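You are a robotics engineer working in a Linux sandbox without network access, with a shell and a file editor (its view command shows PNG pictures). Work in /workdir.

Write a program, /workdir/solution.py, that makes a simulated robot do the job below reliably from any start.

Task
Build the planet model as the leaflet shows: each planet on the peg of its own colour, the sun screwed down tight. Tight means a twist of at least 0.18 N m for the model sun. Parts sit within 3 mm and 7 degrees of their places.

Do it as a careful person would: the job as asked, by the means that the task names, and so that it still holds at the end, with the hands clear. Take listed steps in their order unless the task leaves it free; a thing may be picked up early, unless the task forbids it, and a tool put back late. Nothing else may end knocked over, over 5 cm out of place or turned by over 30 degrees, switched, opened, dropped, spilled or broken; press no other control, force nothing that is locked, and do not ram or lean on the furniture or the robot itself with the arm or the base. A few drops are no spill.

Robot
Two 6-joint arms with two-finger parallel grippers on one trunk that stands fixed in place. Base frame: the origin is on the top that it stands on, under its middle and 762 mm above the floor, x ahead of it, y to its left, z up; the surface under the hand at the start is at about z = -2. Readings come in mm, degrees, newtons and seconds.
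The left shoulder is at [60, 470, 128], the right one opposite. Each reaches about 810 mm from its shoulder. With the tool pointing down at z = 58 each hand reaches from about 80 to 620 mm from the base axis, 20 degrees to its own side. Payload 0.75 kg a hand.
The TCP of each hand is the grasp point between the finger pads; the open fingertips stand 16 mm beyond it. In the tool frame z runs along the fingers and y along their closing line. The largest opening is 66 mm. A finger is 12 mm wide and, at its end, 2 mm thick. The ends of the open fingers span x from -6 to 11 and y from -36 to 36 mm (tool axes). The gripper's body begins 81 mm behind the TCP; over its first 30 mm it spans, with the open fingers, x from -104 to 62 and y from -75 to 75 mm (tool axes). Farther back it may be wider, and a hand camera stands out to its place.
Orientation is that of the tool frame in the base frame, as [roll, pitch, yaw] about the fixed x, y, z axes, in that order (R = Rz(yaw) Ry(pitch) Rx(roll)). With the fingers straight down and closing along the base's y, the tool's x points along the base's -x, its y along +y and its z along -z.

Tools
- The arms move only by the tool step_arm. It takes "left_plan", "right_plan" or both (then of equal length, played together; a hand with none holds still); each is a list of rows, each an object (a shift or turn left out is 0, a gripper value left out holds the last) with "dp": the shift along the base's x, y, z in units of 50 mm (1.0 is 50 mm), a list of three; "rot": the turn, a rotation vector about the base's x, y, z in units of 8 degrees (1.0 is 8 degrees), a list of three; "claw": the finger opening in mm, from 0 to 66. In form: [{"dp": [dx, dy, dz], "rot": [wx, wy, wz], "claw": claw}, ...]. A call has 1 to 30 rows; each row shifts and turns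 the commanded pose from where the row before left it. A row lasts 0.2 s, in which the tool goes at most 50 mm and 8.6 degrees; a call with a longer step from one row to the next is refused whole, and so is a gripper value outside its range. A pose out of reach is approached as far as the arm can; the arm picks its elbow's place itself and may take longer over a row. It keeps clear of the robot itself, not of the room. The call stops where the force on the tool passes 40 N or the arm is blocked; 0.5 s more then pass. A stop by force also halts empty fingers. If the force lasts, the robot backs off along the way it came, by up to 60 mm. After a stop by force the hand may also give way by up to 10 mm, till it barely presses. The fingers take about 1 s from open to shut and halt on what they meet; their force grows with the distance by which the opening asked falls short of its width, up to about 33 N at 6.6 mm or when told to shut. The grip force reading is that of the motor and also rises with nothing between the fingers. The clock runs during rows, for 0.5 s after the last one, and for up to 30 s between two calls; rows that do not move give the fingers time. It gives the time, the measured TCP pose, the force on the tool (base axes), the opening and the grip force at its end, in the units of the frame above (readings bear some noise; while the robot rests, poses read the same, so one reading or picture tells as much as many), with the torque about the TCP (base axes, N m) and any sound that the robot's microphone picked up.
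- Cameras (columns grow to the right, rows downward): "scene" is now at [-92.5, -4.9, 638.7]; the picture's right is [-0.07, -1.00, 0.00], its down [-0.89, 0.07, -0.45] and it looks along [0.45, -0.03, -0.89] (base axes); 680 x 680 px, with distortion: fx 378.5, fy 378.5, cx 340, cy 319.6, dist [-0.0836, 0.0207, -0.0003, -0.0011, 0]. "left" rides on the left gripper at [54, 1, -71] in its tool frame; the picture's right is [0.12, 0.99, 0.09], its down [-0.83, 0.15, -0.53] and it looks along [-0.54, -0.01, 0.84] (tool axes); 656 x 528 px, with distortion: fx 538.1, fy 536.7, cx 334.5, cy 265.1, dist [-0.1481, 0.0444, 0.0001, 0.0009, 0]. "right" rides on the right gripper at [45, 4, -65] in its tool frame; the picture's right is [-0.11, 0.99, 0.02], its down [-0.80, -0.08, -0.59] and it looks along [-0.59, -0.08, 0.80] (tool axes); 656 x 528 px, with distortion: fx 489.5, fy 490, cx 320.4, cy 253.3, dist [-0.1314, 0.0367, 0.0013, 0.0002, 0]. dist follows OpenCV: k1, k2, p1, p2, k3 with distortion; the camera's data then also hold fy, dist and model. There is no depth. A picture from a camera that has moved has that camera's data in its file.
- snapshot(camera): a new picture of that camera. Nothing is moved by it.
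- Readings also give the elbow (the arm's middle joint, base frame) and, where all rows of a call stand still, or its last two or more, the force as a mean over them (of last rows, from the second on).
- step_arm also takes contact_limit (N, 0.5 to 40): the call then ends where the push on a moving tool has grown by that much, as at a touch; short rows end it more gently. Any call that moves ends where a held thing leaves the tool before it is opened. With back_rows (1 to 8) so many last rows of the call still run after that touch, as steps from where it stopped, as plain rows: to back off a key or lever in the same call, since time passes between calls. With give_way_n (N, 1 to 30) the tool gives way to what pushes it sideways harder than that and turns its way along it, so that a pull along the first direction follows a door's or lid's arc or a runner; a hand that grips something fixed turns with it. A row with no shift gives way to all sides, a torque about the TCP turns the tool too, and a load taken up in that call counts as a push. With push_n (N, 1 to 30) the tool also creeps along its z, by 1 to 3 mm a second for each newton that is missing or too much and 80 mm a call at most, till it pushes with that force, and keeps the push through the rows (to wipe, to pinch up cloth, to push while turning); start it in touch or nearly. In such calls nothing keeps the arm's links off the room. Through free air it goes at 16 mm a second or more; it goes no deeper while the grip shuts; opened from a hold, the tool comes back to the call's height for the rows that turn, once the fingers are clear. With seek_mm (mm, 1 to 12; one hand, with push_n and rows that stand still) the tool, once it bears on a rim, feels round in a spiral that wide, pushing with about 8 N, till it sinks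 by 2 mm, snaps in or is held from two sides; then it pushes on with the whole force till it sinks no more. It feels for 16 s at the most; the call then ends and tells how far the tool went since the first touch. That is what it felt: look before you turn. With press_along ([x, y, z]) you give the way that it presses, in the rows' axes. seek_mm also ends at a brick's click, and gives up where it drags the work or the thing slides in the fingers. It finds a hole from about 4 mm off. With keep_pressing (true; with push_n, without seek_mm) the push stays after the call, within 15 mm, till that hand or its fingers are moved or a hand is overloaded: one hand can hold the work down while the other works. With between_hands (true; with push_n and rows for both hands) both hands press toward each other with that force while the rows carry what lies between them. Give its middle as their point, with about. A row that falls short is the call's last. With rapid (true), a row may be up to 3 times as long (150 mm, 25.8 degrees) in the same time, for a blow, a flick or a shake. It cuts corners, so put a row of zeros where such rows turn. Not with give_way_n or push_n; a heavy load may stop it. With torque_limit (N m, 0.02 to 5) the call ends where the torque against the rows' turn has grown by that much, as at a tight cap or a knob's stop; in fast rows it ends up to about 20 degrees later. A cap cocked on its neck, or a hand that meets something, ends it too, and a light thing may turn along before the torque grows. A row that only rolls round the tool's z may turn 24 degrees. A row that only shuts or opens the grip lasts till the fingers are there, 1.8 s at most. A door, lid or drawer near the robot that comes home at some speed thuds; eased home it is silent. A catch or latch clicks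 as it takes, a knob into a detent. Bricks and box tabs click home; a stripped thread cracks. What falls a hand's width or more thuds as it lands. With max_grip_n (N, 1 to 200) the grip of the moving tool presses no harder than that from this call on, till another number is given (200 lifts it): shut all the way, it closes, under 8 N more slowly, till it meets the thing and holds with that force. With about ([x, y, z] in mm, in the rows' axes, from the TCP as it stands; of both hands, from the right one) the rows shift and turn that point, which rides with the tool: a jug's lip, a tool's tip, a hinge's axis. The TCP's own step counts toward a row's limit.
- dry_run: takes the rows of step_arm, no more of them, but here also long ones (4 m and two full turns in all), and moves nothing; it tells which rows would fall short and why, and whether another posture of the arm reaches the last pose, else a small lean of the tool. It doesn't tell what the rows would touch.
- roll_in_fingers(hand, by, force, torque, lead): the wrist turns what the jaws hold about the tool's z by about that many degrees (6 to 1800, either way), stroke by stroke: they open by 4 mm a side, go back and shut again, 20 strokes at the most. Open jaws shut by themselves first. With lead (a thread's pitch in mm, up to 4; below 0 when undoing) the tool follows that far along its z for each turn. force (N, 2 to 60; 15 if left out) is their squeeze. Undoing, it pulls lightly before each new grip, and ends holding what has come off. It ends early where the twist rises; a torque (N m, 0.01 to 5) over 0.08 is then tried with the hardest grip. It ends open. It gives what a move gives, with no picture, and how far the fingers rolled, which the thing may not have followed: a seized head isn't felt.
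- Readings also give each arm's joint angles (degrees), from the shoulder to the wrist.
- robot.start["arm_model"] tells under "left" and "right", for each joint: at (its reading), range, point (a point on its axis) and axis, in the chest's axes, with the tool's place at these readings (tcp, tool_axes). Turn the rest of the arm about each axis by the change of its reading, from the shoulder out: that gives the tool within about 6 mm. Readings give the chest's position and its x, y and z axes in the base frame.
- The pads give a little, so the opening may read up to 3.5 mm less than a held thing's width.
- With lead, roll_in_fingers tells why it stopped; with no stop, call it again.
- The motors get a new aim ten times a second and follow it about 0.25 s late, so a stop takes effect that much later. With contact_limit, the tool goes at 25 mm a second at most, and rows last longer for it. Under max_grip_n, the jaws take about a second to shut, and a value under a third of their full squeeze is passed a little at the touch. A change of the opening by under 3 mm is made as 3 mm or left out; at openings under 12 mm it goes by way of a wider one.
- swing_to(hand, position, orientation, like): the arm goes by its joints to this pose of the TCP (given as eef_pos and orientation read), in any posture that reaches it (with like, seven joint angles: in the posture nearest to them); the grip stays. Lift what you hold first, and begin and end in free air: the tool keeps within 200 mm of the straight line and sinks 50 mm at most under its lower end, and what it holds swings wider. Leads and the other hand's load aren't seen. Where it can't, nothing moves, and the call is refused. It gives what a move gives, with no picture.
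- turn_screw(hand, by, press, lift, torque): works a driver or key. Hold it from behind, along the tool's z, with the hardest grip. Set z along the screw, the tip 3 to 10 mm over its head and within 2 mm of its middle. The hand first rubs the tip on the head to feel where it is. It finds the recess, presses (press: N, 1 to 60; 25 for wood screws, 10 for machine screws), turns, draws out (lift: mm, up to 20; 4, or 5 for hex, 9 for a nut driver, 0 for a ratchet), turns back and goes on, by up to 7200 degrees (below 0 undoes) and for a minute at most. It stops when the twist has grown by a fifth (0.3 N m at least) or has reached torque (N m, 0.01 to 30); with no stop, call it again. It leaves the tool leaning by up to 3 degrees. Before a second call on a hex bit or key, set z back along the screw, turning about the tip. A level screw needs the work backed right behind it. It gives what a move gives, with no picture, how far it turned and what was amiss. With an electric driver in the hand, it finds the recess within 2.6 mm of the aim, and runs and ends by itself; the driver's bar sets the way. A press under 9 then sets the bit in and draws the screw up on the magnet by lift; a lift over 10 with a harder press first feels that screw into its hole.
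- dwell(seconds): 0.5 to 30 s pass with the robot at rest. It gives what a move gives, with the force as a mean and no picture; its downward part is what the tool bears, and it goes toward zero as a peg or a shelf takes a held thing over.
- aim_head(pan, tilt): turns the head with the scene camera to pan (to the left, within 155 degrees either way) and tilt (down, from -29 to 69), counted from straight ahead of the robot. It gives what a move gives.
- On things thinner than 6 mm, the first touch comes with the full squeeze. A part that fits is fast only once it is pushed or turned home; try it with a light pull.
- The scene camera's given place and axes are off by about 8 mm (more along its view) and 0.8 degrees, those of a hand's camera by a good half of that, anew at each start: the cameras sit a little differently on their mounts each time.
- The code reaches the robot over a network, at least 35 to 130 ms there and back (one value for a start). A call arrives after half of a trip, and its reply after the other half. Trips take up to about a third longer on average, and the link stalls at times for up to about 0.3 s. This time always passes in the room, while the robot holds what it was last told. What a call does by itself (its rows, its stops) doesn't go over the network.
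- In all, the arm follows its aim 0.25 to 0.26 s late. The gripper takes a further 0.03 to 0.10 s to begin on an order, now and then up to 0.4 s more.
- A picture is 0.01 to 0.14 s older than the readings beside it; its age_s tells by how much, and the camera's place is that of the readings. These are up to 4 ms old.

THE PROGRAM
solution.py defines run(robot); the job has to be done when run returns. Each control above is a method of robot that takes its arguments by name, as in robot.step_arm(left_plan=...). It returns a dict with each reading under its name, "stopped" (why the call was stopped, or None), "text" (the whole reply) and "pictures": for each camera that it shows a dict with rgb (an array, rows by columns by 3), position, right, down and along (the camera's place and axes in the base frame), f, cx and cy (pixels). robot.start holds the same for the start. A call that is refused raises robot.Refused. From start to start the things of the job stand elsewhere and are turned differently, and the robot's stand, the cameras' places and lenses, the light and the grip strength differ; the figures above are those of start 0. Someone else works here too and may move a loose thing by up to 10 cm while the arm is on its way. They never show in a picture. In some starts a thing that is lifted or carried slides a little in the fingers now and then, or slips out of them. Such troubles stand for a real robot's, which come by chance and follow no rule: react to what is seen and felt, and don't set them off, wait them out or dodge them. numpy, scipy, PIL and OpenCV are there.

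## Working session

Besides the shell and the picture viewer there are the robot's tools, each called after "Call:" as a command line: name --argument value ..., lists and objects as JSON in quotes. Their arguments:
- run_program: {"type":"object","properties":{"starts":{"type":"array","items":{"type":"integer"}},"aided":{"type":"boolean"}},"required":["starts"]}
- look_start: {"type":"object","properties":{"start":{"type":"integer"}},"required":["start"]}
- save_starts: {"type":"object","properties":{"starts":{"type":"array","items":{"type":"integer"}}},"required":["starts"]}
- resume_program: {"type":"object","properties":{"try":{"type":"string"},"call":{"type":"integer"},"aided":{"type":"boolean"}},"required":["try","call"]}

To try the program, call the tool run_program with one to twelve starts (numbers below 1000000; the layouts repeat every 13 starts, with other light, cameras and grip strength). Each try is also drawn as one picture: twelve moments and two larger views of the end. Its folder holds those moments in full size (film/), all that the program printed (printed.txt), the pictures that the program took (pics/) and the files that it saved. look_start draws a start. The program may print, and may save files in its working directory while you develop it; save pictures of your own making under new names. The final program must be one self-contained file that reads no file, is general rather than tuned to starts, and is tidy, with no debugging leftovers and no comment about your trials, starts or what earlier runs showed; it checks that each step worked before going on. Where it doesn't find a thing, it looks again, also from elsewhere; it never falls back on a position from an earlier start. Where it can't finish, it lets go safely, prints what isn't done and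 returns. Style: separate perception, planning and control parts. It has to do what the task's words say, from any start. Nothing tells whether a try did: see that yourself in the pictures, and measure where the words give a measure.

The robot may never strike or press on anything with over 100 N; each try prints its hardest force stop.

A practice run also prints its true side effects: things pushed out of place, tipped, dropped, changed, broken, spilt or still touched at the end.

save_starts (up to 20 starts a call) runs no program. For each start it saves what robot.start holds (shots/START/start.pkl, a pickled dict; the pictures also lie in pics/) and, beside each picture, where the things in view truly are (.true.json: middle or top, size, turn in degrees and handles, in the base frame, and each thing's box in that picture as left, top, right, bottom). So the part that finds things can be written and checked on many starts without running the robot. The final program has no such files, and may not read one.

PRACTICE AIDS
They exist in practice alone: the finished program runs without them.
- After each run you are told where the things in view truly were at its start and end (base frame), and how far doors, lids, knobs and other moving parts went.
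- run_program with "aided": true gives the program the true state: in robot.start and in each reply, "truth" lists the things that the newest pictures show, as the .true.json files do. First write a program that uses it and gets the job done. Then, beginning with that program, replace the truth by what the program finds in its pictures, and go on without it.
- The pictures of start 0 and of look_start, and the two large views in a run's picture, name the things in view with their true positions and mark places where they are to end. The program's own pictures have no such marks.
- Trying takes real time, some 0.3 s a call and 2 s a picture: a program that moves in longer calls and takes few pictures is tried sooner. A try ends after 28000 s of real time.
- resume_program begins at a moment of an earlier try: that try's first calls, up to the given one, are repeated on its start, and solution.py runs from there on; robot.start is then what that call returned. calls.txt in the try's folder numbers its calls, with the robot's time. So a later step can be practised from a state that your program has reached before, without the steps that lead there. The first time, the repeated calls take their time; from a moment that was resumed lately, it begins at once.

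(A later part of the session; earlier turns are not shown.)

```bash
cd /workdir; cat dev/src/a_head.py dev/src/b_kit.py
```

```text
"""Builds the planet model: four orbit arms on the post, the sun screwed down, eight planets, the ring.

The file has five parts: geometry, the kit's shapes, perception, planning and control.
Lengths are in mm; poses are 4 x 4 matrices in the robot's base frame unless said otherwise.
"""
import copy
import itertools
from dataclasses import dataclass
from functools import cached_property

import cv2
import numpy as np
from scipy.optimize import least_squares
from scipy.spatial.transform import Rotation


# ======================================================================================
# Geometry and kinematics
# ======================================================================================

UP = np.array([0.0, 0.0, 1.0])


def rot_x(a):
    c, s = np.cos(a), np.sin(a)
    return np.array([[1, 0, 0], [0, c, -s], [0, s, c]])


def rot_y(a):
    c, s = np.cos(a), np.sin(a)
    return np.array([[c, 0, s], [0, 1, 0], [-s, 0, c]])


def rot_z(a):
    c, s = np.cos(a), np.sin(a)
    return np.array([[c, -s, 0], [s, c, 0], [0, 0, 1]])


def rot_of(vector):
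    return cv2.Rodrigues(np.array(vector, float))[0]


def vector_of(rot):
    return Rotation.from_matrix(rot).as_rotvec()


def unit(v):
    v = np.asarray(v, float)
    return v / np.maximum(np.linalg.norm(v, axis=-1, keepdims=True), 1e-12)


def wrap(angle, period=2 * np.pi):
    return (angle + period / 2) % period - period / 2


def grid(*ranges):
    """All combinations of evenly spaced values; each range is given as first, last and count."""
    return np.array(list(itertools.product(*(np.linspace(*spec) for spec in ranges))))


def pose(position=(0, 0, 0), rot=None):
    result = np.eye(4)
    result[:3, 3] = position
    if rot is not None:
        result[:3, :3] = rot
    return result


def inverse(T):
    return pose(-T[:3, :3].T @ T[:3, 3], T[:3, :3].T)


def carry(T, points):
    return np.asarray(points, float) @ T[:3, :3].T + T[:3, 3]


def shifted(T, shift):
    return pose(T[:3, 3] + shift, T[:3, :3])


def raised(T, height):
    return shifted(T, UP * height)


def nudged(T, twist):
    """T shifted by twist[:3] and turned about its own origin by twist[3:], both in the outer axes."""
    return pose(T[:3, 3] + twist[:3], rot_of(twist[3:]) @ T[:3, :3])


def twist_between(A, B):
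    return np.r_[B[:3, 3] - A[:3, 3], vector_of(B[:3, :3] @ A[:3, :3].T)]


def yaw_of(T):
    return np.arctan2(T[1, 0] - T[0, 1], T[0, 0] + T[1, 1])


def tilt_of(T):
    """The angle in degrees between the z axis of T and the vertical."""
    return np.degrees(np.arccos(np.clip(T[2, 2], -1, 1)))


def levelled(T):
    return pose(T[:3, 3], rot_z(yaw_of(T)))


def turn_onto(a, b):
    """The shortest turn that takes the unit vector a to the unit vector b."""
    axis = np.cross(a, b)
    return rot_of(unit(axis) * np.arctan2(np.linalg.norm(axis), a @ b))


def tool_rot(heading, pitch=0.0, roll=0.0):
    """Fingers down, the camera behind them looking along heading; pitch swings the tips ahead (degrees)."""
    heading, pitch, roll = np.radians([heading, pitch, roll])
    return rot_z(heading) @ rot_y(-pitch) @ rot_x(roll) @ np.diag([-1.0, 1.0, -1.0])


class Chain:
    """The six joints of one arm. Angles are in radians."""

    UPPER_ARM = np.array([59.55, 0.0, 300.0])
    FOREARM = 300.0
    HAND = 199.8
    FLANGE = np.array([[0.0, 0.0, 1.0], [0.0, 1.0, 0.0], [-1.0, 0.0, 0.0]])

    def __init__(self, description, chest):
        self.shoulder = np.round(np.asarray(chest, float) + description['point'][1])
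        self.sense = np.sign(description['axis'][0][2])
        self.limits = np.radians(np.delete(description['range'], 2, axis=0))

    def links(self, q):
        """The tool's pose, the joints' axes and a point on each axis."""
        waist = rot_z(self.sense * q[0])
        upper = waist @ rot_y(q[1])
        fore = upper @ rot_y(q[2] - np.pi / 2)
        hand = fore @ rot_x(self.sense * q[3]) @ rot_y(q[4])
        elbow = self.shoulder + upper @ self.UPPER_ARM
        wrist = elbow + fore[:, 0] * self.FOREARM
        tool = pose(wrist + hand[:, 0] * self.HAND, hand @ rot_x(self.sense * q[5]) @ self.FLANGE)
        axes = [self.sense * UP, waist[:, 1], waist[:, 1], self.sense * fore[:, 0], hand[:, 1],
                self.sense * hand[:, 0]]
        return tool, np.array(axes), np.array([self.shoulder, self.shoulder, elbow, wrist, wrist, wrist])

    def forward(self, q):
        return self.links(q)[0]

    def jacobian(self, q, point):
        _, axes, points = self.links(q)
        return np.vstack([np.cross(axes, point - points).T, axes.T])

    def backward(self, tool, spare=3.0):
        """The joint angles for a tool pose, or None where it is out of reach or near a joint's end."""
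        to_wrist = tool[:3, 3] - tool[:3, 2] * self.HAND - self.shoulder
        upper, span = np.linalg.norm(self.UPPER_ARM), np.linalg.norm(to_wrist)
        if not 120 < span < upper + self.FOREARM - spare:
            return None
        crook = np.arctan2(self.UPPER_ARM[0], self.UPPER_ARM[2])
        azimuth = np.arctan2(to_wrist[1], to_wrist[0])
        at_shoulder = np.arccos((upper ** 2 + span ** 2 - self.FOREARM ** 2) / (2 * upper * span))
        at_elbow = np.arccos((upper ** 2 + self.FOREARM ** 2 - span ** 2) / (2 * upper * self.FOREARM))
        q1 = np.arccos(to_wrist[2] / span) - at_shoulder - crook
        q2 = np.pi - at_elbow + crook
        W = (rot_z(azimuth) @ rot_y(q1 + q2 - np.pi / 2)).T @ tool[:3, :3] @ self.FLANGE.T
        q = np.array([self.sense * azimuth, q1, q2, self.sense * np.arctan2(W[1, 0], -W[2, 0]),
                      np.arccos(np.clip(W[0, 0], -1, 1)), self.sense * np.arctan2(W[0, 1], W[0, 2])])
        margin = np.radians(spare)
        inside = np.all((q > self.limits[:, 0] + margin) & (q < self.limits[:, 1] - margin))
        return q if inside and q[4] > np.radians(8) else None

    def gravity(self, q):
        """The torque (N m) that the arm's own weight roughly puts on each joint."""
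        tool, axes, points = self.links(q)
        masses = ((0.8, 0.3 * points[1] + 0.7 * points[2], 2), (0.75, (points[2] + points[3]) / 2, 3),
                  (0.9, tool[:3, 3] - 110 * tool[:3, 2], 6))
        torque = np.zeros(6)
        for mass, centre, count in masses:
            lever = (centre - points[:count]) * mass * 9.81e-3
            torque[:count] += lever[:, 0] * axes[:count, 1] - lever[:, 1] * axes[:count, 0]
        return torque


# ======================================================================================
# Shapes: the gripper, the kit and the leaflet's plan
# ======================================================================================

FINGER_TIP = 16.5


def finger_section(z, side, opening, margin=0.0):
    """The four corners of a finger's cross-section at z, in the tool's axes."""
    back = min(FINGER_TIP - z, 63.5)
    xs = (-1.5 - 0.16 * back - margin, 8.5 + 0.33 * back + margin)
    ys = (opening / 2 - margin, opening / 2 + 1.6 + 0.27 * back + margin)
    return np.array([(x, side * y, z) for x in xs for y in ys])


def slab_span(origin, direction, half):
    """Where lines enter and leave the slabs from -half to half."""
    direction = np.where(np.abs(direction) < 1e-9, 1e-9, direction)
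    a, b = (-half - origin) / direction, (half - origin) / direction
    return np.minimum(a, b), np.maximum(a, b)


def round_span(origin, direction, radius):
    """Where lines enter and leave a circle or ball round zero; an empty span where they miss it."""
    a = np.maximum((direction ** 2).sum(axis=1), 1e-12)
    b = (origin * direction).sum(axis=1) / a
    square = b * b - ((origin ** 2).sum(axis=1) - radius ** 2) / a
    root = np.where(square > 0, np.sqrt(np.abs(square)), -1.0)
    return -b - root, -b + root


def segment(a, b, spacing):
    count = int(np.clip(np.linalg.norm(b - a) / spacing, 2, 20))
    return a + np.outer((np.arange(count) + 0.5) / count, b - a), np.tile(unit(b - a), (count, 1))


def circle(centre, u, v, count):
    angles = (np.arange(count) + 0.5) * 2 * np.pi / count
    cos, sin = np.cos(angles)[:, None], np.sin(angles)[:, None]
    return centre + cos * u + sin * v, unit(cos * v - sin * u)


def joined(pieces):
    return tuple(np.vstack(part) for part in zip(*pieces)) if pieces else (np.zeros((0, 3)), np.zeros((0, 3)))


class Block:
    """An upright box; with no height it is a square drawn on a face."""

    def __init__(self, x, length, width, bottom, top, yaw=0.0):
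        self.place = pose([x, 0, (bottom + top) / 2], rot_z(yaw))
        self.half = np.array([length, width, top - bottom]) / 2

    def outline(self, eye):
        eye = carry(inverse(self.place), eye)
        pieces = []
        for axis, a, b in itertools.product(range(3), (-1, 1), (-1, 1)):
            signs = np.roll([0, a, b], axis)
            flat = self.half[2] == 0
            if (signs[2] > 0 if flat else np.any(signs * eye > self.half)):
                reach = np.eye(3)[axis] * self.half
                pieces.append(segment(signs * self.half - reach, signs * self.half + reach, 1.5))
        points, along = joined(pieces)
        return carry(self.place, points), along @ self.place[:3, :3].T

    def span(self, origin, direction, margin):
        enter, leave = slab_span(carry(inverse(self.place), origin), direction @ self.place[:3, :3],
                                 np.maximum(self.half + margin, 0))
        return enter.max(axis=1), leave.min(axis=1)

    def distance(self, points):
        beyond = np.abs(carry(inverse(self.place), points)) - self.half
        return np.linalg.norm(np.maximum(beyond, 0), axis=1) + np.minimum(beyond.max(axis=1), 0)


class Drum:
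    """An upright cylinder; rims tells which of its lower and upper edges show as lines."""

    def __init__(self, x, radius, bottom, top, rims=(True, True)):
        self.centre = np.array([x, 0, (bottom + top) / 2])
        self.radius, self.half, self.rims = radius, (top - bottom) / 2, rims

    def outline(self, eye):
        count = int(np.clip(self.radius * max(4, 800 / np.linalg.norm(eye - self.centre)), 12, 90))
        u, v = np.eye(3)[:2] * self.radius
        pieces = [circle(self.centre + side * self.half * UP, u, v, count)
                  for side, drawn in zip((-1, 1), self.rims) if drawn]
        away = (eye - self.centre)[:2]
        if self.half > 0 and np.linalg.norm(away) > self.radius:
            spread = np.arccos(self.radius / np.linalg.norm(away))
            for angle in np.arctan2(away[1], away[0]) + np.array([-spread, spread]):
                middle = self.centre + rot_z(angle) @ u
                pieces.append(segment(middle - self.half * UP, middle + self.half * UP, 0.8))
        return joined(pieces)

    def span(self, origin, direction, margin):
        origin = origin - self.centre
        low, high = slab_span(origin[:, 2], direction[:, 2], max(self.half + margin, 0))
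        enter, leave = round_span(origin[:, :2], direction[:, :2], self.radius + margin)
        return np.maximum(low, enter), np.minimum(high, leave)

    def distance(self, points):
        local = points - self.centre
        beyond = np.c_[np.linalg.norm(local[:, :2], axis=1) - self.radius, np.abs(local[:, 2]) - self.half]
        return np.linalg.norm(np.maximum(beyond, 0), axis=1) + np.minimum(beyond.max(axis=1), 0)


class Ball:
    """A sphere round its part's origin."""

    def __init__(self, radius):
        self.radius = radius

    def outline(self, eye):
        share = min(self.radius / np.linalg.norm(eye), 0.99)
        u = unit(np.cross(eye, [0.3, 0.9, 0.1]))
        v = np.cross(unit(eye), u)
        size = self.radius * np.sqrt(1 - share ** 2)
        return circle(eye * share ** 2, u * size, v * size, 100)

    def span(self, origin, direction, margin):
        return round_span(origin, direction, self.radius + margin)

    def distance(self, points):
        return np.linalg.norm(points, axis=1) - self.radius


class Placed:
    """A solid that has been moved to a pose."""

    def __init__(self, solid, place):
        self.solid, self.place, self.back = solid, place, inverse(place)

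    def outline(self, eye):
        points, along = self.solid.outline(carry(self.back, eye))
        return carry(self.place, points), along @ self.place[:3, :3].T

    def span(self, origin, direction, margin):
        return self.solid.span(carry(self.back, origin), direction @ self.place[:3, :3], margin)

    def distance(self, points):
        return self.solid.distance(carry(self.back, points))


def placed(shape, place):
    """A shape, which is a list of solids, moved to a pose."""
    return [Placed(solid, place) for solid in shape]


def gap_to(shape, points):
    return min((solid.distance(points).min() for solid in shape), default=np.inf)


def hidden_by(shape, eye, points, margin):
    """Which points the shape, grown by margin, hides from the eye."""
    hidden = np.zeros(len(points), bool)
    for solid in shape:
        enter, leave = solid.span(points, eye - points, margin)
        hidden |= (leave > enter + 1e-9) & (leave > 0) & (enter < 1)
    return hidden


# Each planet's radius and its peg's distance from the post.
PLANETS = {'mercury': (9, 40), 'venus': (11, 50), 'earth': (11.5, 56), 'mars': (10, 68),
           'jupiter': (19, 76), 'saturn': (15.5, 92), 'uranus': (14, 94), 'neptune': (13.5, 104)}
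# The arms from the bottom up: the planets of the long and the short end, and where the long end points.
ARMS = {'white': ('neptune', 'uranus', 0), 'orange': ('saturn', 'jupiter', 270),
        'pink': ('mars', 'earth', 45), 'purple': ('venus', 'mercury', 135)}
LEAFLET_ORDER = (*ARMS, 'sun', *PLANETS, 'ring')
# How much redder and how much bluer than the wooden bench each thing is, as logarithms of ratios to green.
TINTS = {'sun': (0.19, -0.85), 'mercury': (-0.05, 0.15), 'venus': (0.0, -0.09), 'earth': (-0.58, 0.45),
         'mars': (0.66, -0.19), 'jupiter': (0.17, -0.15), 'saturn': (0.02, -0.47), 'uranus': (-0.46, 0.17),
         'neptune': (-0.32, 0.8), 'white': (-0.13, 0.17), 'orange': (0.47, -0.52), 'pink': (0.37, 0.48),
         'purple': (0.1, 0.7), 'ring': (-0.04, 0.0), 'base': (-0.25, 0.8), 'tray': (-0.1, 0.42)}


@dataclass
class Part:
    name: str
    kind: str                   # base, arm, globe or ring
    shape: list
    width: float                # between the fingers
    carrier: str = None         # the part that it sits on
    seat: np.ndarray = None     # its pose on the carrier
    travel: float = 0.0         # how far above its seat it is just clear of the carrier
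    foot: float = 0.0           # how far its underside lies below its origin
    hub_turn: float = 0.0       # of an arm's square hub against its bar
    thread: float = 0.0         # how much of the way down it has to be screwed

    @cached_property
    def surface(self):
        """Some points on the part."""
        return np.vstack([solid.outline(1e3 * eye)[0][::6] for solid in self.shape for eye in np.eye(3) - 0.2])

    def lying(self, azimuth):
        """The turn of a globe that lies on its side with its stem towards azimuth."""
        stem = self.shape[1].radius
        tilt = np.arctan2(stem, self.foot) + np.arccos(self.width / 2 / np.hypot(stem, self.foot))
        return rot_z(azimuth) @ rot_y(-tilt)


@dataclass
class Tray:
    place: np.ndarray
    length: float           # between the middles of its side walls
    height: float

    FLOOR = 3.5

    @property
    def width(self):
        return 0.96 * self.length

    @property
    def walls(self):
        sides = [(self.width, self.length), (self.length, self.width)] * 2
        return [Placed(Block(across / 2, 5, along + 5, 0, self.height), self.place @ pose(rot=rot_z(k * np.pi / 2)))
                for k, (across, along) in enumerate(sides)]


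class Kit:
    """The parts of the model at one scale."""

    def __init__(self, scale):
        self.scale = s = scale
        quarter = np.array([50.14 + 1.73j, 51.06 + 32.9j, 33.32 + 23.25j, 10.99 + 30.51j])
        spots = np.concatenate([quarter * 1j ** k for k in range(4)])
        self.stars = np.c_[spots.real, spots.imag, np.full(16, 16.0)] * s
        self.parts = {}

        def drum(x, radius, bottom, top, rims=(True, True)):
            return Drum(x * s, radius * s, bottom * s, top * s, rims)

        def block(x, length, width, bottom, top, yaw=0.0):
            return Block(x * s, length * s, width * s, bottom * s, top * s, yaw)

        def add(name, kind, shape, width, carrier=None, at=(0, 0, 0), yaw=0.0, travel=0.0, foot=0.0, hub_turn=0.0):
            self.parts[name] = Part(name, kind, shape, width * s, carrier, pose(np.multiply(at, s), rot_z(yaw)),
                                    travel * s, foot * s, hub_turn)

        upper, lower = (False, True), (True, False)
        add('base', 'base', [drum(0, 75, 0, 11.7), drum(0, 71.1, 11.7, 16, upper), drum(0, 16, 16, 20),
                             block(0, 8, 8, 20, 65), drum(0, 2.9, 65, 79, (False, False))], 8)
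        for level, (name, (far, near, bearing)) in enumerate(ARMS.items()):
            ends = {far: PLANETS[far][1], near: -PLANETS[near][1]}
            turn = np.radians(bearing % 90)
            shape = [block(0, 24, 24, 0, 11.8, turn), block(0, 8.7, 8.7, 11.8, 11.8, turn),
                     block((ends[far] + ends[near]) / 2, ends[far] - ends[near], 10.2, 0, 6.2)]
            for x in ends.values():
                shape += [drum(x, 7.5, 0, 11.8), drum(x, 2.85, 11.8, 20.5, lower)]
            height = 20 + 12 * level
            add(name, 'arm', shape, 24, 'base', (0, 0, height), np.radians(bearing), 83 - height, hub_turn=turn)
            for planet, x in ends.items():
                radius = PLANETS[planet][0]
                foot = radius + 11
                shape = [Ball(radius * s), drum(0, 6.8, -foot, 0, lower)]
                if planet == 'saturn':
                    radius = 18.6
                    shape.append(drum(0, radius, -5.2, -3.8))
                add(planet, 'globe', shape, 2 * radius, name, (x, 0, 12 + foot), travel=12.5, foot=foot)
        add('sun', 'globe', [Ball(23.95 * s), drum(0, 8.7, -46, 0, lower)], 48, 'base', (0, 0, 114), travel=15, foot=46)
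        self.parts['sun'].thread = 7.2 * s
        add('ring', 'ring', [drum(0, 27, 0, 6), drum(0, 16.1, 6, 6, upper)], 54, 'saturn', (0, 0, -3.8), travel=19)
```

```bash
cd /workdir; cat dev/src/c_xbench.py dev/src/d_plan.py; cat dev/ed.py dev/d.sh
```

```text
# ---- Keeping track of things whose place is known ------------------------------------

class Bench:
    """What is known of where things are."""

    def __init__(self):
        self.kit = Kit(0.97)
        self.table = 0.0
        self.base = None
        self.trays = {}
        self.loose = {}         # the poses of the parts that lie about
        self.mounted = {}       # the poses of the mounted parts on their carriers

    def pose_of(self, name):
        if name in self.mounted:
            return self.pose_of(self.kit.parts[name].carrier) @ self.mounted[name]
        return self.base if name == 'base' else self.loose[name]

    def seat_of(self, part):
        return self.pose_of(part.carrier) @ part.seat

    def shape_of(self, names, frame=np.eye(4)):
        """The named parts as one shape in the given frame."""
        return [solid for name in names
                for solid in placed(self.kit.parts[name].shape, inverse(frame) @ self.pose_of(name))]

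    def solids(self, but=None):
        """The trays and all parts but one."""
        walls = [wall for tray in self.trays.values() for wall in tray.walls]
        names = () if self.base is None else ('base', *self.mounted, *self.loose)
        return walls + self.shape_of(name for name in names if name != but)

    def off_seat(self, part):
        """A loose part's pose against its seat."""
        return inverse(self.seat_of(part)) @ self.loose[part.name]

    def is_on_seat(self, part):
        """Whether a loose part is as far down on its seat as it goes without screwing."""
        if part.name not in self.loose:
            return False
        off = self.off_seat(part)
        return np.linalg.norm(off[:2, 3]) < 3 + part.thread and off[2, 3] < 2.4 + part.thread and tilt_of(off) < 6

    def book(self, part):
        """Takes a loose part as mounted from now on."""
        self.mounted[part.name] = part.seat @ pose(rot=rot_z(yaw_of(self.off_seat(part))))
        del self.loose[part.name]

    def level_base(self):
        """Drops what former views have added to the base's height and tilt."""
        self.base = levelled(raised(self.base, self.table - self.base[2, 3]))

    def _with_model_at(self, view, start, prior, covers):
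        """The fit of the model about a pose of its base, with the poses of the mounted parts that go with it."""
        trial = copy.copy(self)
        trial.base, trial.mounted = start, dict(self.mounted)
        trial._track_arms(view, covers, 1.0)
        shape = trial.shape_of(['base', *trial.mounted], start)
        fit = fit_shape(view, shape, start, prior, covers + self.shape_of(self.loose), 8.0)
        trial.base = fit.pose
        trial._track_arms(view, covers, 0.3)
        note('model', view, shape, fit, self.base)
        return fit, trial.mounted

    def _load_of(self, arm):
        """The names of an arm and of the planets on it."""
        return [arm] + [name for name in self.mounted if self.kit.parts[name].carrier == arm]

    def _track_arms(self, view, covers, doubt):
        """The arms have some play on the post."""
        for name in [name for name in ARMS if name in self.mounted]:
            part, load = self.kit.parts[name], self._load_of(name)
            shape = self.shape_of(load, self.pose_of(name))
            others = covers + self.shape_of(other for other in ['base', *self.mounted] if other not in load)
            T = best_twist(view, shape, self.seat_of(part), turns_about(UP, 10), others)
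            fit = fit_shape(view, shape, T, trust(doubt, (0.3, 0.3, 3)), others)
            if fit.holds(0.5, 50):
                self.mounted[name] = pose(part.seat[:3, 3], rot_z(yaw_of(inverse(self.base) @ fit.pose)))

    def _turned_like_arms(self, view, base, covers):
        """A pose of the base, turned so that the mounted arms lie on most edges."""
        total = np.zeros(360)
        for name in [name for name in ARMS if name in self.mounted]:
            shape, seat = self.shape_of(self._load_of(name), self.pose_of(name)), self.kit.parts[name].seat
            scores = np.concatenate([twist_scores(view, shape, base @ pose(rot=rot_z(np.radians(yaw))) @ seat,
                                                  turns_about(UP, 7, 1), covers) for yaw in range(7, 360, 15)])
            total += np.max([np.roll(scores, play) - 0.002 * play ** 2 for play in range(-6, 7)], axis=0)
        return base @ pose(rot=rot_z(np.radians(total.argmax())))

    def find_model(self, view):
        """Finds the model wherever it stands in the view."""
        self.level_base()
        start, covers = self.base, self.shape_of(self.loose)
        if self.mounted:
            base = self.kit.parts['base']
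            start = spot_rim(view, base, self.base)
            if start is None:
                return False
            start = fit_shape(view, base.shape[:2], start, trust((5, 5, 1), 0.2), covers, 8.0).pose
            start = self._turned_like_arms(view, levelled(start), covers)
        return self._settle_model(view, start, [], 6 if self.mounted else np.inf)

    def track_model(self, view, covers, reach):
        """Corrects the poses of the base and its arms; False if the model is not within reach mm of its place."""
        shape = self.shape_of(['base', *self.mounted], self.base)
        shifts = level_shifts(view, self.base, reach)
        return self._settle_model(view, best_twist(view, shape, self.base, shifts, covers + self.shape_of(self.loose)),
                                  covers, reach + 2)

    def _settle_model(self, view, start, covers, reach):
        """Fits the model about a pose, or where the base's stars put it if that is within reach mm of there."""
        stars = locate_by_stars(view, self.kit, start, (1.5, 0.005))
        if stars and stars[1] >= 6 + len(self.mounted) // 2 and np.linalg.norm((stars[0] - start)[:3, 3]) < reach:
            start, prior = stars[0], trust(0.4, (0.2, 0.2, 0.05))
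        elif np.isinf(reach):
            return False
        else:
            prior = trust((3, 3, 1.5), (0.3, 0.3, 0.2))
        fit, mounted = self._with_model_at(view, start, prior, covers)
        dbg('   model', show(fit.pose), stars and stars[1])
        found = fit.holds(0.45, 70) or fit.holds(0.38, 500)
        if found:
            self.base, self.mounted = fit.pose, mounted
        return found

    def track_seat(self, view, part, covers):
        """A part's seat, measured on its carrier if the view shows enough of that."""
        if part.carrier == 'base':
            return self.seat_of(part)
        carrier, start = self.kit.parts[part.carrier], self.pose_of(part.carrier)
        prior = trust(0.4, (0.4, 0.4, 2)) if carrier.kind == 'arm' else trust((2, 2, 0.7), 0.3)
        fit = fit_shape(view, carrier.shape, start, prior, covers + self.solids(carrier.name), 9.0)
        note('carrier', view, carrier.shape, fit, start)
        return (fit.pose if fit.holds(0.5, 35) else start) @ part.seat

    def track_loose(self, view, part, reach):
        """Corrects a loose part's pose; False if it is not within reach mm of it, or lies differently."""
        at, others = self.loose[part.name], self.solids(part.name)
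        T = best_twist(view, part.shape, at, level_shifts(view, at, reach), others)
        if part.kind == 'arm':
            T = best_twist(view, part.shape, T, turns_about(UP, 4), others)
        standing = part.kind == 'globe' and tilt_of(at) < 3
        fit = fit_shape(view, part.shape, T, trust((8, 8, 5), 0.5 if standing else 2), others, 8.0)
        note('loose ' + part.name, view, part.shape, fit, at)
        if not fit.holds(0.5):
            return False
        if part.kind == 'globe':
            stem = fit_shape(view, part.shape[1:2], fit.pose, trust(0.3, 1), others + placed(part.shape[::2], fit.pose))
            colour = likeness(ball_tint(view, fit.pose[:3, 3], part.shape[0].radius), part.name)
            dbg('   stem', round(stem.support, 2), stem.count, 'colour', round(colour, 2))
            if colour < 0.1 or (stem.count >= 12 and stem.support < 0.35):
                return False
        self.loose[part.name] = fit.pose
        return True

    def fit_on_seat(self, view, part):
        """The fit of a part on its seat or anywhere on the way down to it."""
        seat, others = self.seat_of(part), self.solids(part.name)
        twists = np.outer(np.arange(0, part.travel + 3, 0.5), np.r_[UP, 0, 0, 0])
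        if part.kind == 'arm':
            twists = (twists[::2, None] + turns_about(UP, 6, 1)).reshape(-1, 6)
        start = best_twist(view, part.shape, seat, twists, others)
        fit = fit_shape(view, part.shape, start, trust((0.5, 0.5, 5), 3), others, 7.0)
        note('on seat ' + part.name, view, part.shape, fit, seat)
        return fit

    def find_on_seat(self, view, part):
        """Notes a part's pose if the view shows it on its seat or on the way down to it."""
        fit = self.fit_on_seat(view, part)
        found = fit.holds(0.5, 50) and np.linalg.norm((fit.pose - self.seat_of(part))[:2, 3]) < 3 + part.thread
        if found:
            self.loose[part.name] = fit.pose
        return found


def fit_in_fingers(view, part, held):
    """The fit of a part that is held about so in the tool; it may have slid and swung between the pads."""
    start, axes = view.tool @ held, view.tool[:3, :3]
    prior = trust((2, 1, 2), (1.5, 1, 3), axes)
    slides = grid((-8, 8, 33), (-0.6, 0.6, 3), (-6, 12, 37)) @ np.c_[axes.T, np.zeros((3, 3))]
    fits = [fit_shape(view, part.shape, start, prior, first_reach=9.0)]
    for swing in np.radians([0, -7, 7, -14, 14, -22, 22, -30, 30]):
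        if any(fit.holds(0.58 if swing else 0.8) for fit in fits):
            break
        T = best_twist(view, part.shape, nudged(start, np.r_[0, 0, 0, axes[:, 1] * swing]), slides)
        fits.append(fit_shape(view, part.shape, fit_shape(view, part.shape, T, prior, first_reach=14.0).pose, prior))
    fit = max(fits, key=lambda fit: fit.support * min(fit.count, 60))
    if part.kind == 'globe':
        swung = [nudged(fit.pose, twist) for twist in turns_about(axes[:, 1], 24, 6)]
        other = max((fit_shape(view, part.shape, T, prior, first_reach=7.0) for T in swung), key=Fit.merit)
        fit = other if other.merit() > fit.merit() + 8 else fit
    note('held ' + part.name, view, part.shape, fit, start, len(fits))
    return fit

# ======================================================================================
# Planning
# ======================================================================================

HAND_BODY = np.vstack([grid((34, 66, 4), (-18, 18, 4), (-81, -54, 3)),
                       grid((-30, 40, 5), (-75, 75, 11), (-105, -81, 2)),
                       grid((-104, -30, 6), (-30, 30, 5), (-105, -81, 2)),
                       grid((-35, 35, 3), (-35, 35, 3), (-230, -130, 4))])
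FAR_EDGE = 480.0                    # beyond this x the bench is taken up by other people's things
MODEL_YAW = np.radians(-135)        # turned so, the model lets the left hand hold each arm square to its hub


def own_body(hand):
    """The trunk and the shoulder of a hand's arm."""
    shoulder = placed([Drum(0, 62, 0, 200), Drum(0, 100, 0, 70)], pose(hand.chain.shoulder * [1, 1, 0]))
    return [Drum(0, 45, 0, 700), Drum(0, 62, 0, 20)] + shoulder


def finger_points(opening):
    """Points on the fingers, in the tool's axes."""
    mix = np.array([[1, 0, 0, 0], [0, 1, 0, 0], [0, 0, 1, 0], [0, 0, 0, 1], [.5, 0, .5, 0], [0, .5, 0, .5]])
    depths = FINGER_TIP - 88 * np.linspace(0, 1, 14) ** 1.4
    return np.vstack([mix @ finger_section(z, side, opening) for z in depths for side in (-1, 1)])


def opening_for(part):
    return min(part.width + 16, 66)


def awkwardness(hand, tool, opening, rise, solids, bench):
    """How unfit a tool pose is for work: infinite where the hand can't be there and rise mm above."""
    q = hand.calibration.readings_for(tool, 4)
    if q is None or not hand.reaches(raised(tool, rise), 4):
        return np.inf
    body = carry(tool, HAND_BODY)
    points = np.vstack([body, carry(tool, finger_points(opening))])
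    points = np.vstack([points, points + 15 * UP])
    gaps = np.array([body[:, 2].min() - bench.table - 5] + [solid.distance(points).min() for solid in solids])
    stretch = np.linalg.norm(tool[:3, 3] + rise * UP - tool[:3, 2] * Chain.HAND - hand.chain.shoulder)
    tray = bench.trays[hand.side]
    beyond_tray = body[:, 0].max() - tray.place[0, 3] - tray.width / 2 - 10
    excess = [*(7 - gaps) / 2, (stretch - 555) / 20, (stretch - 586) / 4, beyond_tray / 25, (q[2] - 2.6) / 0.08,
              abs(q[3]) / 0.9, (0.6 - q[4]) / 0.2, abs(q[5]) / 2.5, (abs(q[5]) - 2.75) / 0.08]
    return np.sum(np.maximum(excess, 0) ** 2)


def foot_in_sight(hand, part, held):
    """The share of the rim at a held globe's foot that the hand's camera sees well."""
    rim = part.shape[1].radius * round_about(48)
    points = carry(held, np.c_[rim.real, rim.imag, np.full(48, -part.foot)])
    camera, solids = hand.camera(), placed(part.shape, held)
    hidden = hidden_by(solids[::2], camera.eye, points, 1.0) | hidden_by(solids[1:2], camera.eye, points, -0.1)
    return np.mean(camera.frames(camera.project(points), 10) & ~hidden)


def globe_grips(part, at):
    """Tool poses that take a globe by its ball, each after its penalty."""
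    tilt = np.radians(tilt_of(at))
    lying = tilt > 0.4
    room = max(part.width / 2, part.foot * np.cos(tilt) + part.shape[1].radius * np.sin(tilt)) - 1.2
    first = np.degrees(np.arctan2(at[1, 2], at[0, 2])) if lying else 0
    pitches = (-44, -38, -30, -20, 0, 20, 38) if lying else (6, 12, 17, 22, 28, 35, 44)
    for heading, pitch in itertools.product(first + np.arange(0, 360, 15), pitches):
        rot, penalty = tool_rot(heading, pitch), (pitch / (40 if lying else 25)) ** 2
        tool = pose(at[:3, 3] - rot @ [4.5, 0, 3.0], rot)
        below = at[2, 3] - carry(tool, finger_section(FINGER_TIP, 1, 0))[:, 2].min()
        back = (UP - rot[:, 2]) / (1 - rot[2, 2])
        askew = abs(rot[:, 1] @ at[:3, 2])
        if askew < 0.7:
            yield penalty + 4 * askew, shifted(tool, back * max(below - room, 0))
            if lying:
                yield penalty + 4 * askew + 5, shifted(tool, back * (below - 5))


def flat_grips(part, at):
    """Tool poses that take an arm by its hub, the base by its post or the ring by its rim, each after its penalty."""
    pitches = {0: 0, 10: 0.2, 20: 0.8, 30: 2, 40: 5, -12: 1, -22: 2.5}
    for heading, pitch in itertools.product(range(0, 360, 15 if part.kind == 'ring' else 90), pitches):
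        over_bar = part.kind == 'arm' and bool(part.hub_turn or heading % 180)
        tip = 6.8 if over_bar else {'arm': 2.5, 'base': 36.0, 'ring': -1.0}[part.kind]
        rot = tool_rot(heading + np.degrees(part.hub_turn), pitch)
        lean = np.sin(np.radians(pitch))
        yield (pitches[pitch] + 2 * over_bar,
               at @ pose((tip + 5 * abs(lean)) * UP - rot @ [3.5 + 3 * lean, 0, FINGER_TIP], rot))


@dataclass
class Goal:
    pose: np.ndarray
    final: bool             # the part's seat, as against a resting place on the way to it
    penalty: float = 0.0


@dataclass
class Transfer:
    cost: float
    hand: object = None
    grip: np.ndarray = None         # the tool's pose when it takes the part
    release: np.ndarray = None      # and when it sets it down
    goal: Goal = None


def resting_places(hand, part, bench):
    """Goals on the free table beside the trunk, where a globe can be stood up or laid in a handier way."""
    spots = grid((95, 55, 3), (200, 260, 3), (bench.table, bench.table, 1)) * [1, np.sign(hand.chain.shoulder[1]), 1]
    spot = max(spots, key=lambda spot: min(gap_to(bench.solids(part.name), spot[None]), 65))
    goals = [Goal(pose(spot + part.foot * UP), False, 14.0)]
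    if part.kind == 'globe':
        goals += [Goal(pose(spot + part.width / 2 * UP, part.lying(azimuth)), False, 28.0) for azimuth in (-0.4, 0.4)]
    return goals


def release_for(hand, part, held, goal, bench):
    """The least awkward tool pose that sets a part, held so, down at a goal; it is given after its cost."""
    solids = near(bench.solids(part.name) + own_body(hand), goal.pose)
    spins = np.angle(round_about(24)) if part.kind in ('globe', 'ring') or not goal.final else [0]
    tools = [goal.pose @ pose(rot=rot_z(spin)) @ inverse(held) for spin in spins]
    costs = [awkwardness(hand, tool, part.width + 8, part.travel + 14, solids, bench) for tool in tools]
    blind = 0
    if part.kind == 'globe' and goal.final:
        blind = 25 * max(0.3 - foot_in_sight(hand, part, held), 0) + 40 * (held[0, 2] > 0.1 or abs(held[1, 2]) > 0.3)
    return min(costs) + goal.penalty + blind, tools[np.argmin(costs)]


def near(solids, place):
    """Those of the solids that a hand at work at this place might touch."""
    return [solid for solid in solids if solid.distance(place[None, :3, 3] + 60 * UP)[0] < 230]


def plan_transfer(hand, part, goals, bench, failed=()):
    """The least awkward way for a hand to take a part to one of the goals, unlike the grips that have failed."""
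    at = bench.pose_of(part.name)
    globe = part.kind == 'globe'
    solids = near(bench.solids(part.name) + own_body(hand), at) + (placed(part.shape[1:2], at) if globe else [])
    grips = [(penalty + awkwardness(hand, tool, opening_for(part), 40, solids, bench)
              + 3 * sum(np.linalg.norm(twist_between(tool, other) / np.repeat([30, 0.5], 3)) < 1 for other in failed),
              tool) for penalty, tool in (globe_grips if globe else flat_grips)(part, at)]
    best, releases = Transfer(np.inf), {}
    for (cost, grip), goal in itertools.product(sorted(grips, key=lambda grip: grip[0]), goals):
        if cost + goal.penalty >= best.cost:
            continue
        held = inverse(grip) @ at
        if part.kind in ('globe', 'ring'):
            held = held @ pose(rot=rot_z(np.arctan2(-held[1, 0], held[1, 1])))
        key = (id(goal), *np.round(held[:3, :3], 2).ravel(), *np.round(held[:3, 3]))
        if key not in releases:
            releases[key] = release_for(hand, part, held, goal, bench)
        more, release = releases[key]
        if np.isfinite(more):
            more += 0.3 * abs(hand.joints_for(grip)[5] - hand.joints_for(release)[5])
        if cost + more < best.cost:
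            best = Transfer(cost + more, hand, grip, release, goal)
    return best


def vantage(hand, release, bench):
    """A pose near that of release from which the camera sees the seat and much of the model past the held part."""
    part, camera = hand.part, hand.camera(hand.opening)
    model, seat = bench.shape_of(['base', *bench.mounted]), bench.seat_of(part)
    tip = carry(seat, (part.travel - part.foot - 8) * UP)
    load = placed(part.shape, hand.held)
    local = np.vstack([HAND_BODY, finger_points(hand.opening), carry(hand.held, part.surface)])
    back = unit(release[:3, 0] * [1, 1, 0])

    def merit(offset):
        tool = shifted(release, offset @ [back, np.cross(UP, back), UP] + part.travel * UP)
        if not hand.reaches(tool, 4):
            return -np.inf
        points = carry(tool, visible_outline(camera, model, inverse(tool), load)[0])
        close = np.sum(np.linalg.norm(points - tip, axis=1) < 22)
        cramped = max(10 - gap_to(model + own_body(hand), carry(tool, local)), 0)
        return min(close / 15, 5) + min(len(points) / 80, 5) - np.linalg.norm(offset) / 25 - cramped

    best = max(grid((-15, 45, 5), (-28, 28, 3), (14, 38, 2)), key=merit)
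    return shifted(release, best @ [back, np.cross(UP, back), UP] + part.travel * UP)


def building_site(hands, bench):
    """A pose for the base that both hands reach well and where neither it nor its lowest arm meets a tray."""
    base, arm = bench.kit.parts['base'], bench.kit.parts[LEAFLET_ORDER[0]]
    points = np.vstack([base.surface, carry(arm.seat, arm.surface)])
    solids = bench.solids('base')

    def cost(T):
        far = max(np.linalg.norm((T[:3, 3] - hand.chain.shoulder)[:2]) for hand in hands)
        excess = [(far - 490) / 30, (230 - np.linalg.norm(T[:2, 3])) / 15, (17 - gap_to(solids, carry(T, points))) / 3]
        return np.sum(np.maximum(excess, 0) ** 2)

    sites = grid((170, 280, 23), (-140, 40, 37), (bench.table, bench.table, 1))
    return min((pose(site, rot_z(MODEL_YAW)) for site in sites), key=cost)


def stand_off(hand, tool, height):
    """A reachable pose above and behind the given one, from which the camera still looks at the same spot."""
    back = tool[:3, :3] @ (hand.calibration.mount[:3, 3] - [4, 0, 14])
    aside = unit(back * [1, 1, 0]) * min(np.linalg.norm(back[:2]) / max(back[2], 1), 0.6)
    poses = [shifted(tool, height * share * (UP + slant * aside)) for share in (1, 0.7, 0.4) for slant in (1, 0.5, 0)]
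    return next((T for T in poses if hand.reaches(T) and gap_to(own_body(hand), carry(T, HAND_BODY)) > 5), tool)


def aimed_at(hand, target, heading, pitch, roll, distance):
    """A reachable pose from which the camera sees the target, or None; heading counts from the arm's direction."""
    away = target - hand.chain.shoulder
    mount = hand.calibration.mount
    for k in range(16):
        rot = tool_rot(np.degrees(np.arctan2(away[1], away[0])) + heading * max(1 - k / 14, 0), pitch + 3 * k, roll)
        tool = pose(target - rot @ (mount[:3, 2] * distance + mount[:3, 3]) - rot[:, 0] * [15, 15, 0], rot)
        tool[2, 3] = max(tool[2, 3], 110)
        body = carry(tool, HAND_BODY)
        if hand.reaches(tool, 12) and gap_to(own_body(hand), body) > 10 and body[:, 0].max() < FAR_EDGE:
            return tool
    return None


def lifted_clear(hand, q, solids, floor, margin):
    """The posture q with the shoulder turned back till hand and load are above floor and margin mm off the solids."""
    local = np.vstack([HAND_BODY, finger_points(hand.opening),
                       carry(hand.held, hand.part.surface) if hand.part else finger_points(66 - hand.opening / 2)])
    for _ in range(20):
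        tool = hand.calibration.tool(q)
        points = carry(tool, local)
        lack = max(floor - points[:, 2].min(), margin - gap_to(solids, points))
        if lack <= 0:
            break
        q = q - np.eye(6)[1] * (lack + 4) / np.linalg.norm((tool[:3, 3] - hand.chain.shoulder)[:2])
    return q


def route(hand, goal, bench):
    """Joint readings along a way to the posture goal that rises, swings evenly over all that is known and sinks."""
    knots = np.linspace(hand.q, goal, 15)
    solids = bench.solids()
    floor = bench.table + (40 if hand.part else 90)
    lifts = np.array([q[1] - lifted_clear(hand, q, solids, floor, 18)[1] for q in knots])
    knots[:, 1] -= np.maximum.reduce([lifts, np.r_[lifts[1:], 0], np.r_[0, lifts[:-1]]])
    knots = np.vstack([hand.q, knots, goal])
    twists = np.array([twist_between(*pair) for pair in itertools.pairwise(map(hand.chain.forward, knots))])
    rows = np.maximum(np.linalg.norm(twists[:, :3] * [1, 1, 1.4], axis=1) / 34,
                      np.linalg.norm(twists[:, 3:], axis=1) / 0.125)
    way = np.r_[0, np.cumsum(rows + 1e-6)]
    speeds = np.r_[0.4, np.ones(int(way[-1])), 0.6, 0.25]
    stops = np.cumsum(speeds) / speeds.sum() * way[-1]
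    return list(np.array([np.interp(stops, way, joint) for joint in knots.T]).T)


import os; os.chdir('/workdir/dev/src')
def sub(path, old, new, count=1):
    s=open(path).read()
    assert old in s, (path, old[:60])
    open(path,'w').write(s.replace(old,new,count))
def between(path, a, b, new):
    s=open(path).read(); i=s.index(a); j=s.index(b,i+1) if b else len(s)
    open(path,'w').write(s[:i]+new+s[j:])
#!/bin/bash
sed -e "s/  */ /g; s/\[ /[/g; s/ \]/]/g; s/\. / /g; s/\.\]/]/g; s/-0 /0 /g; s/-0\]/0]/g; s/, / /g" /workdir/runs/$1/dbg.txt
```

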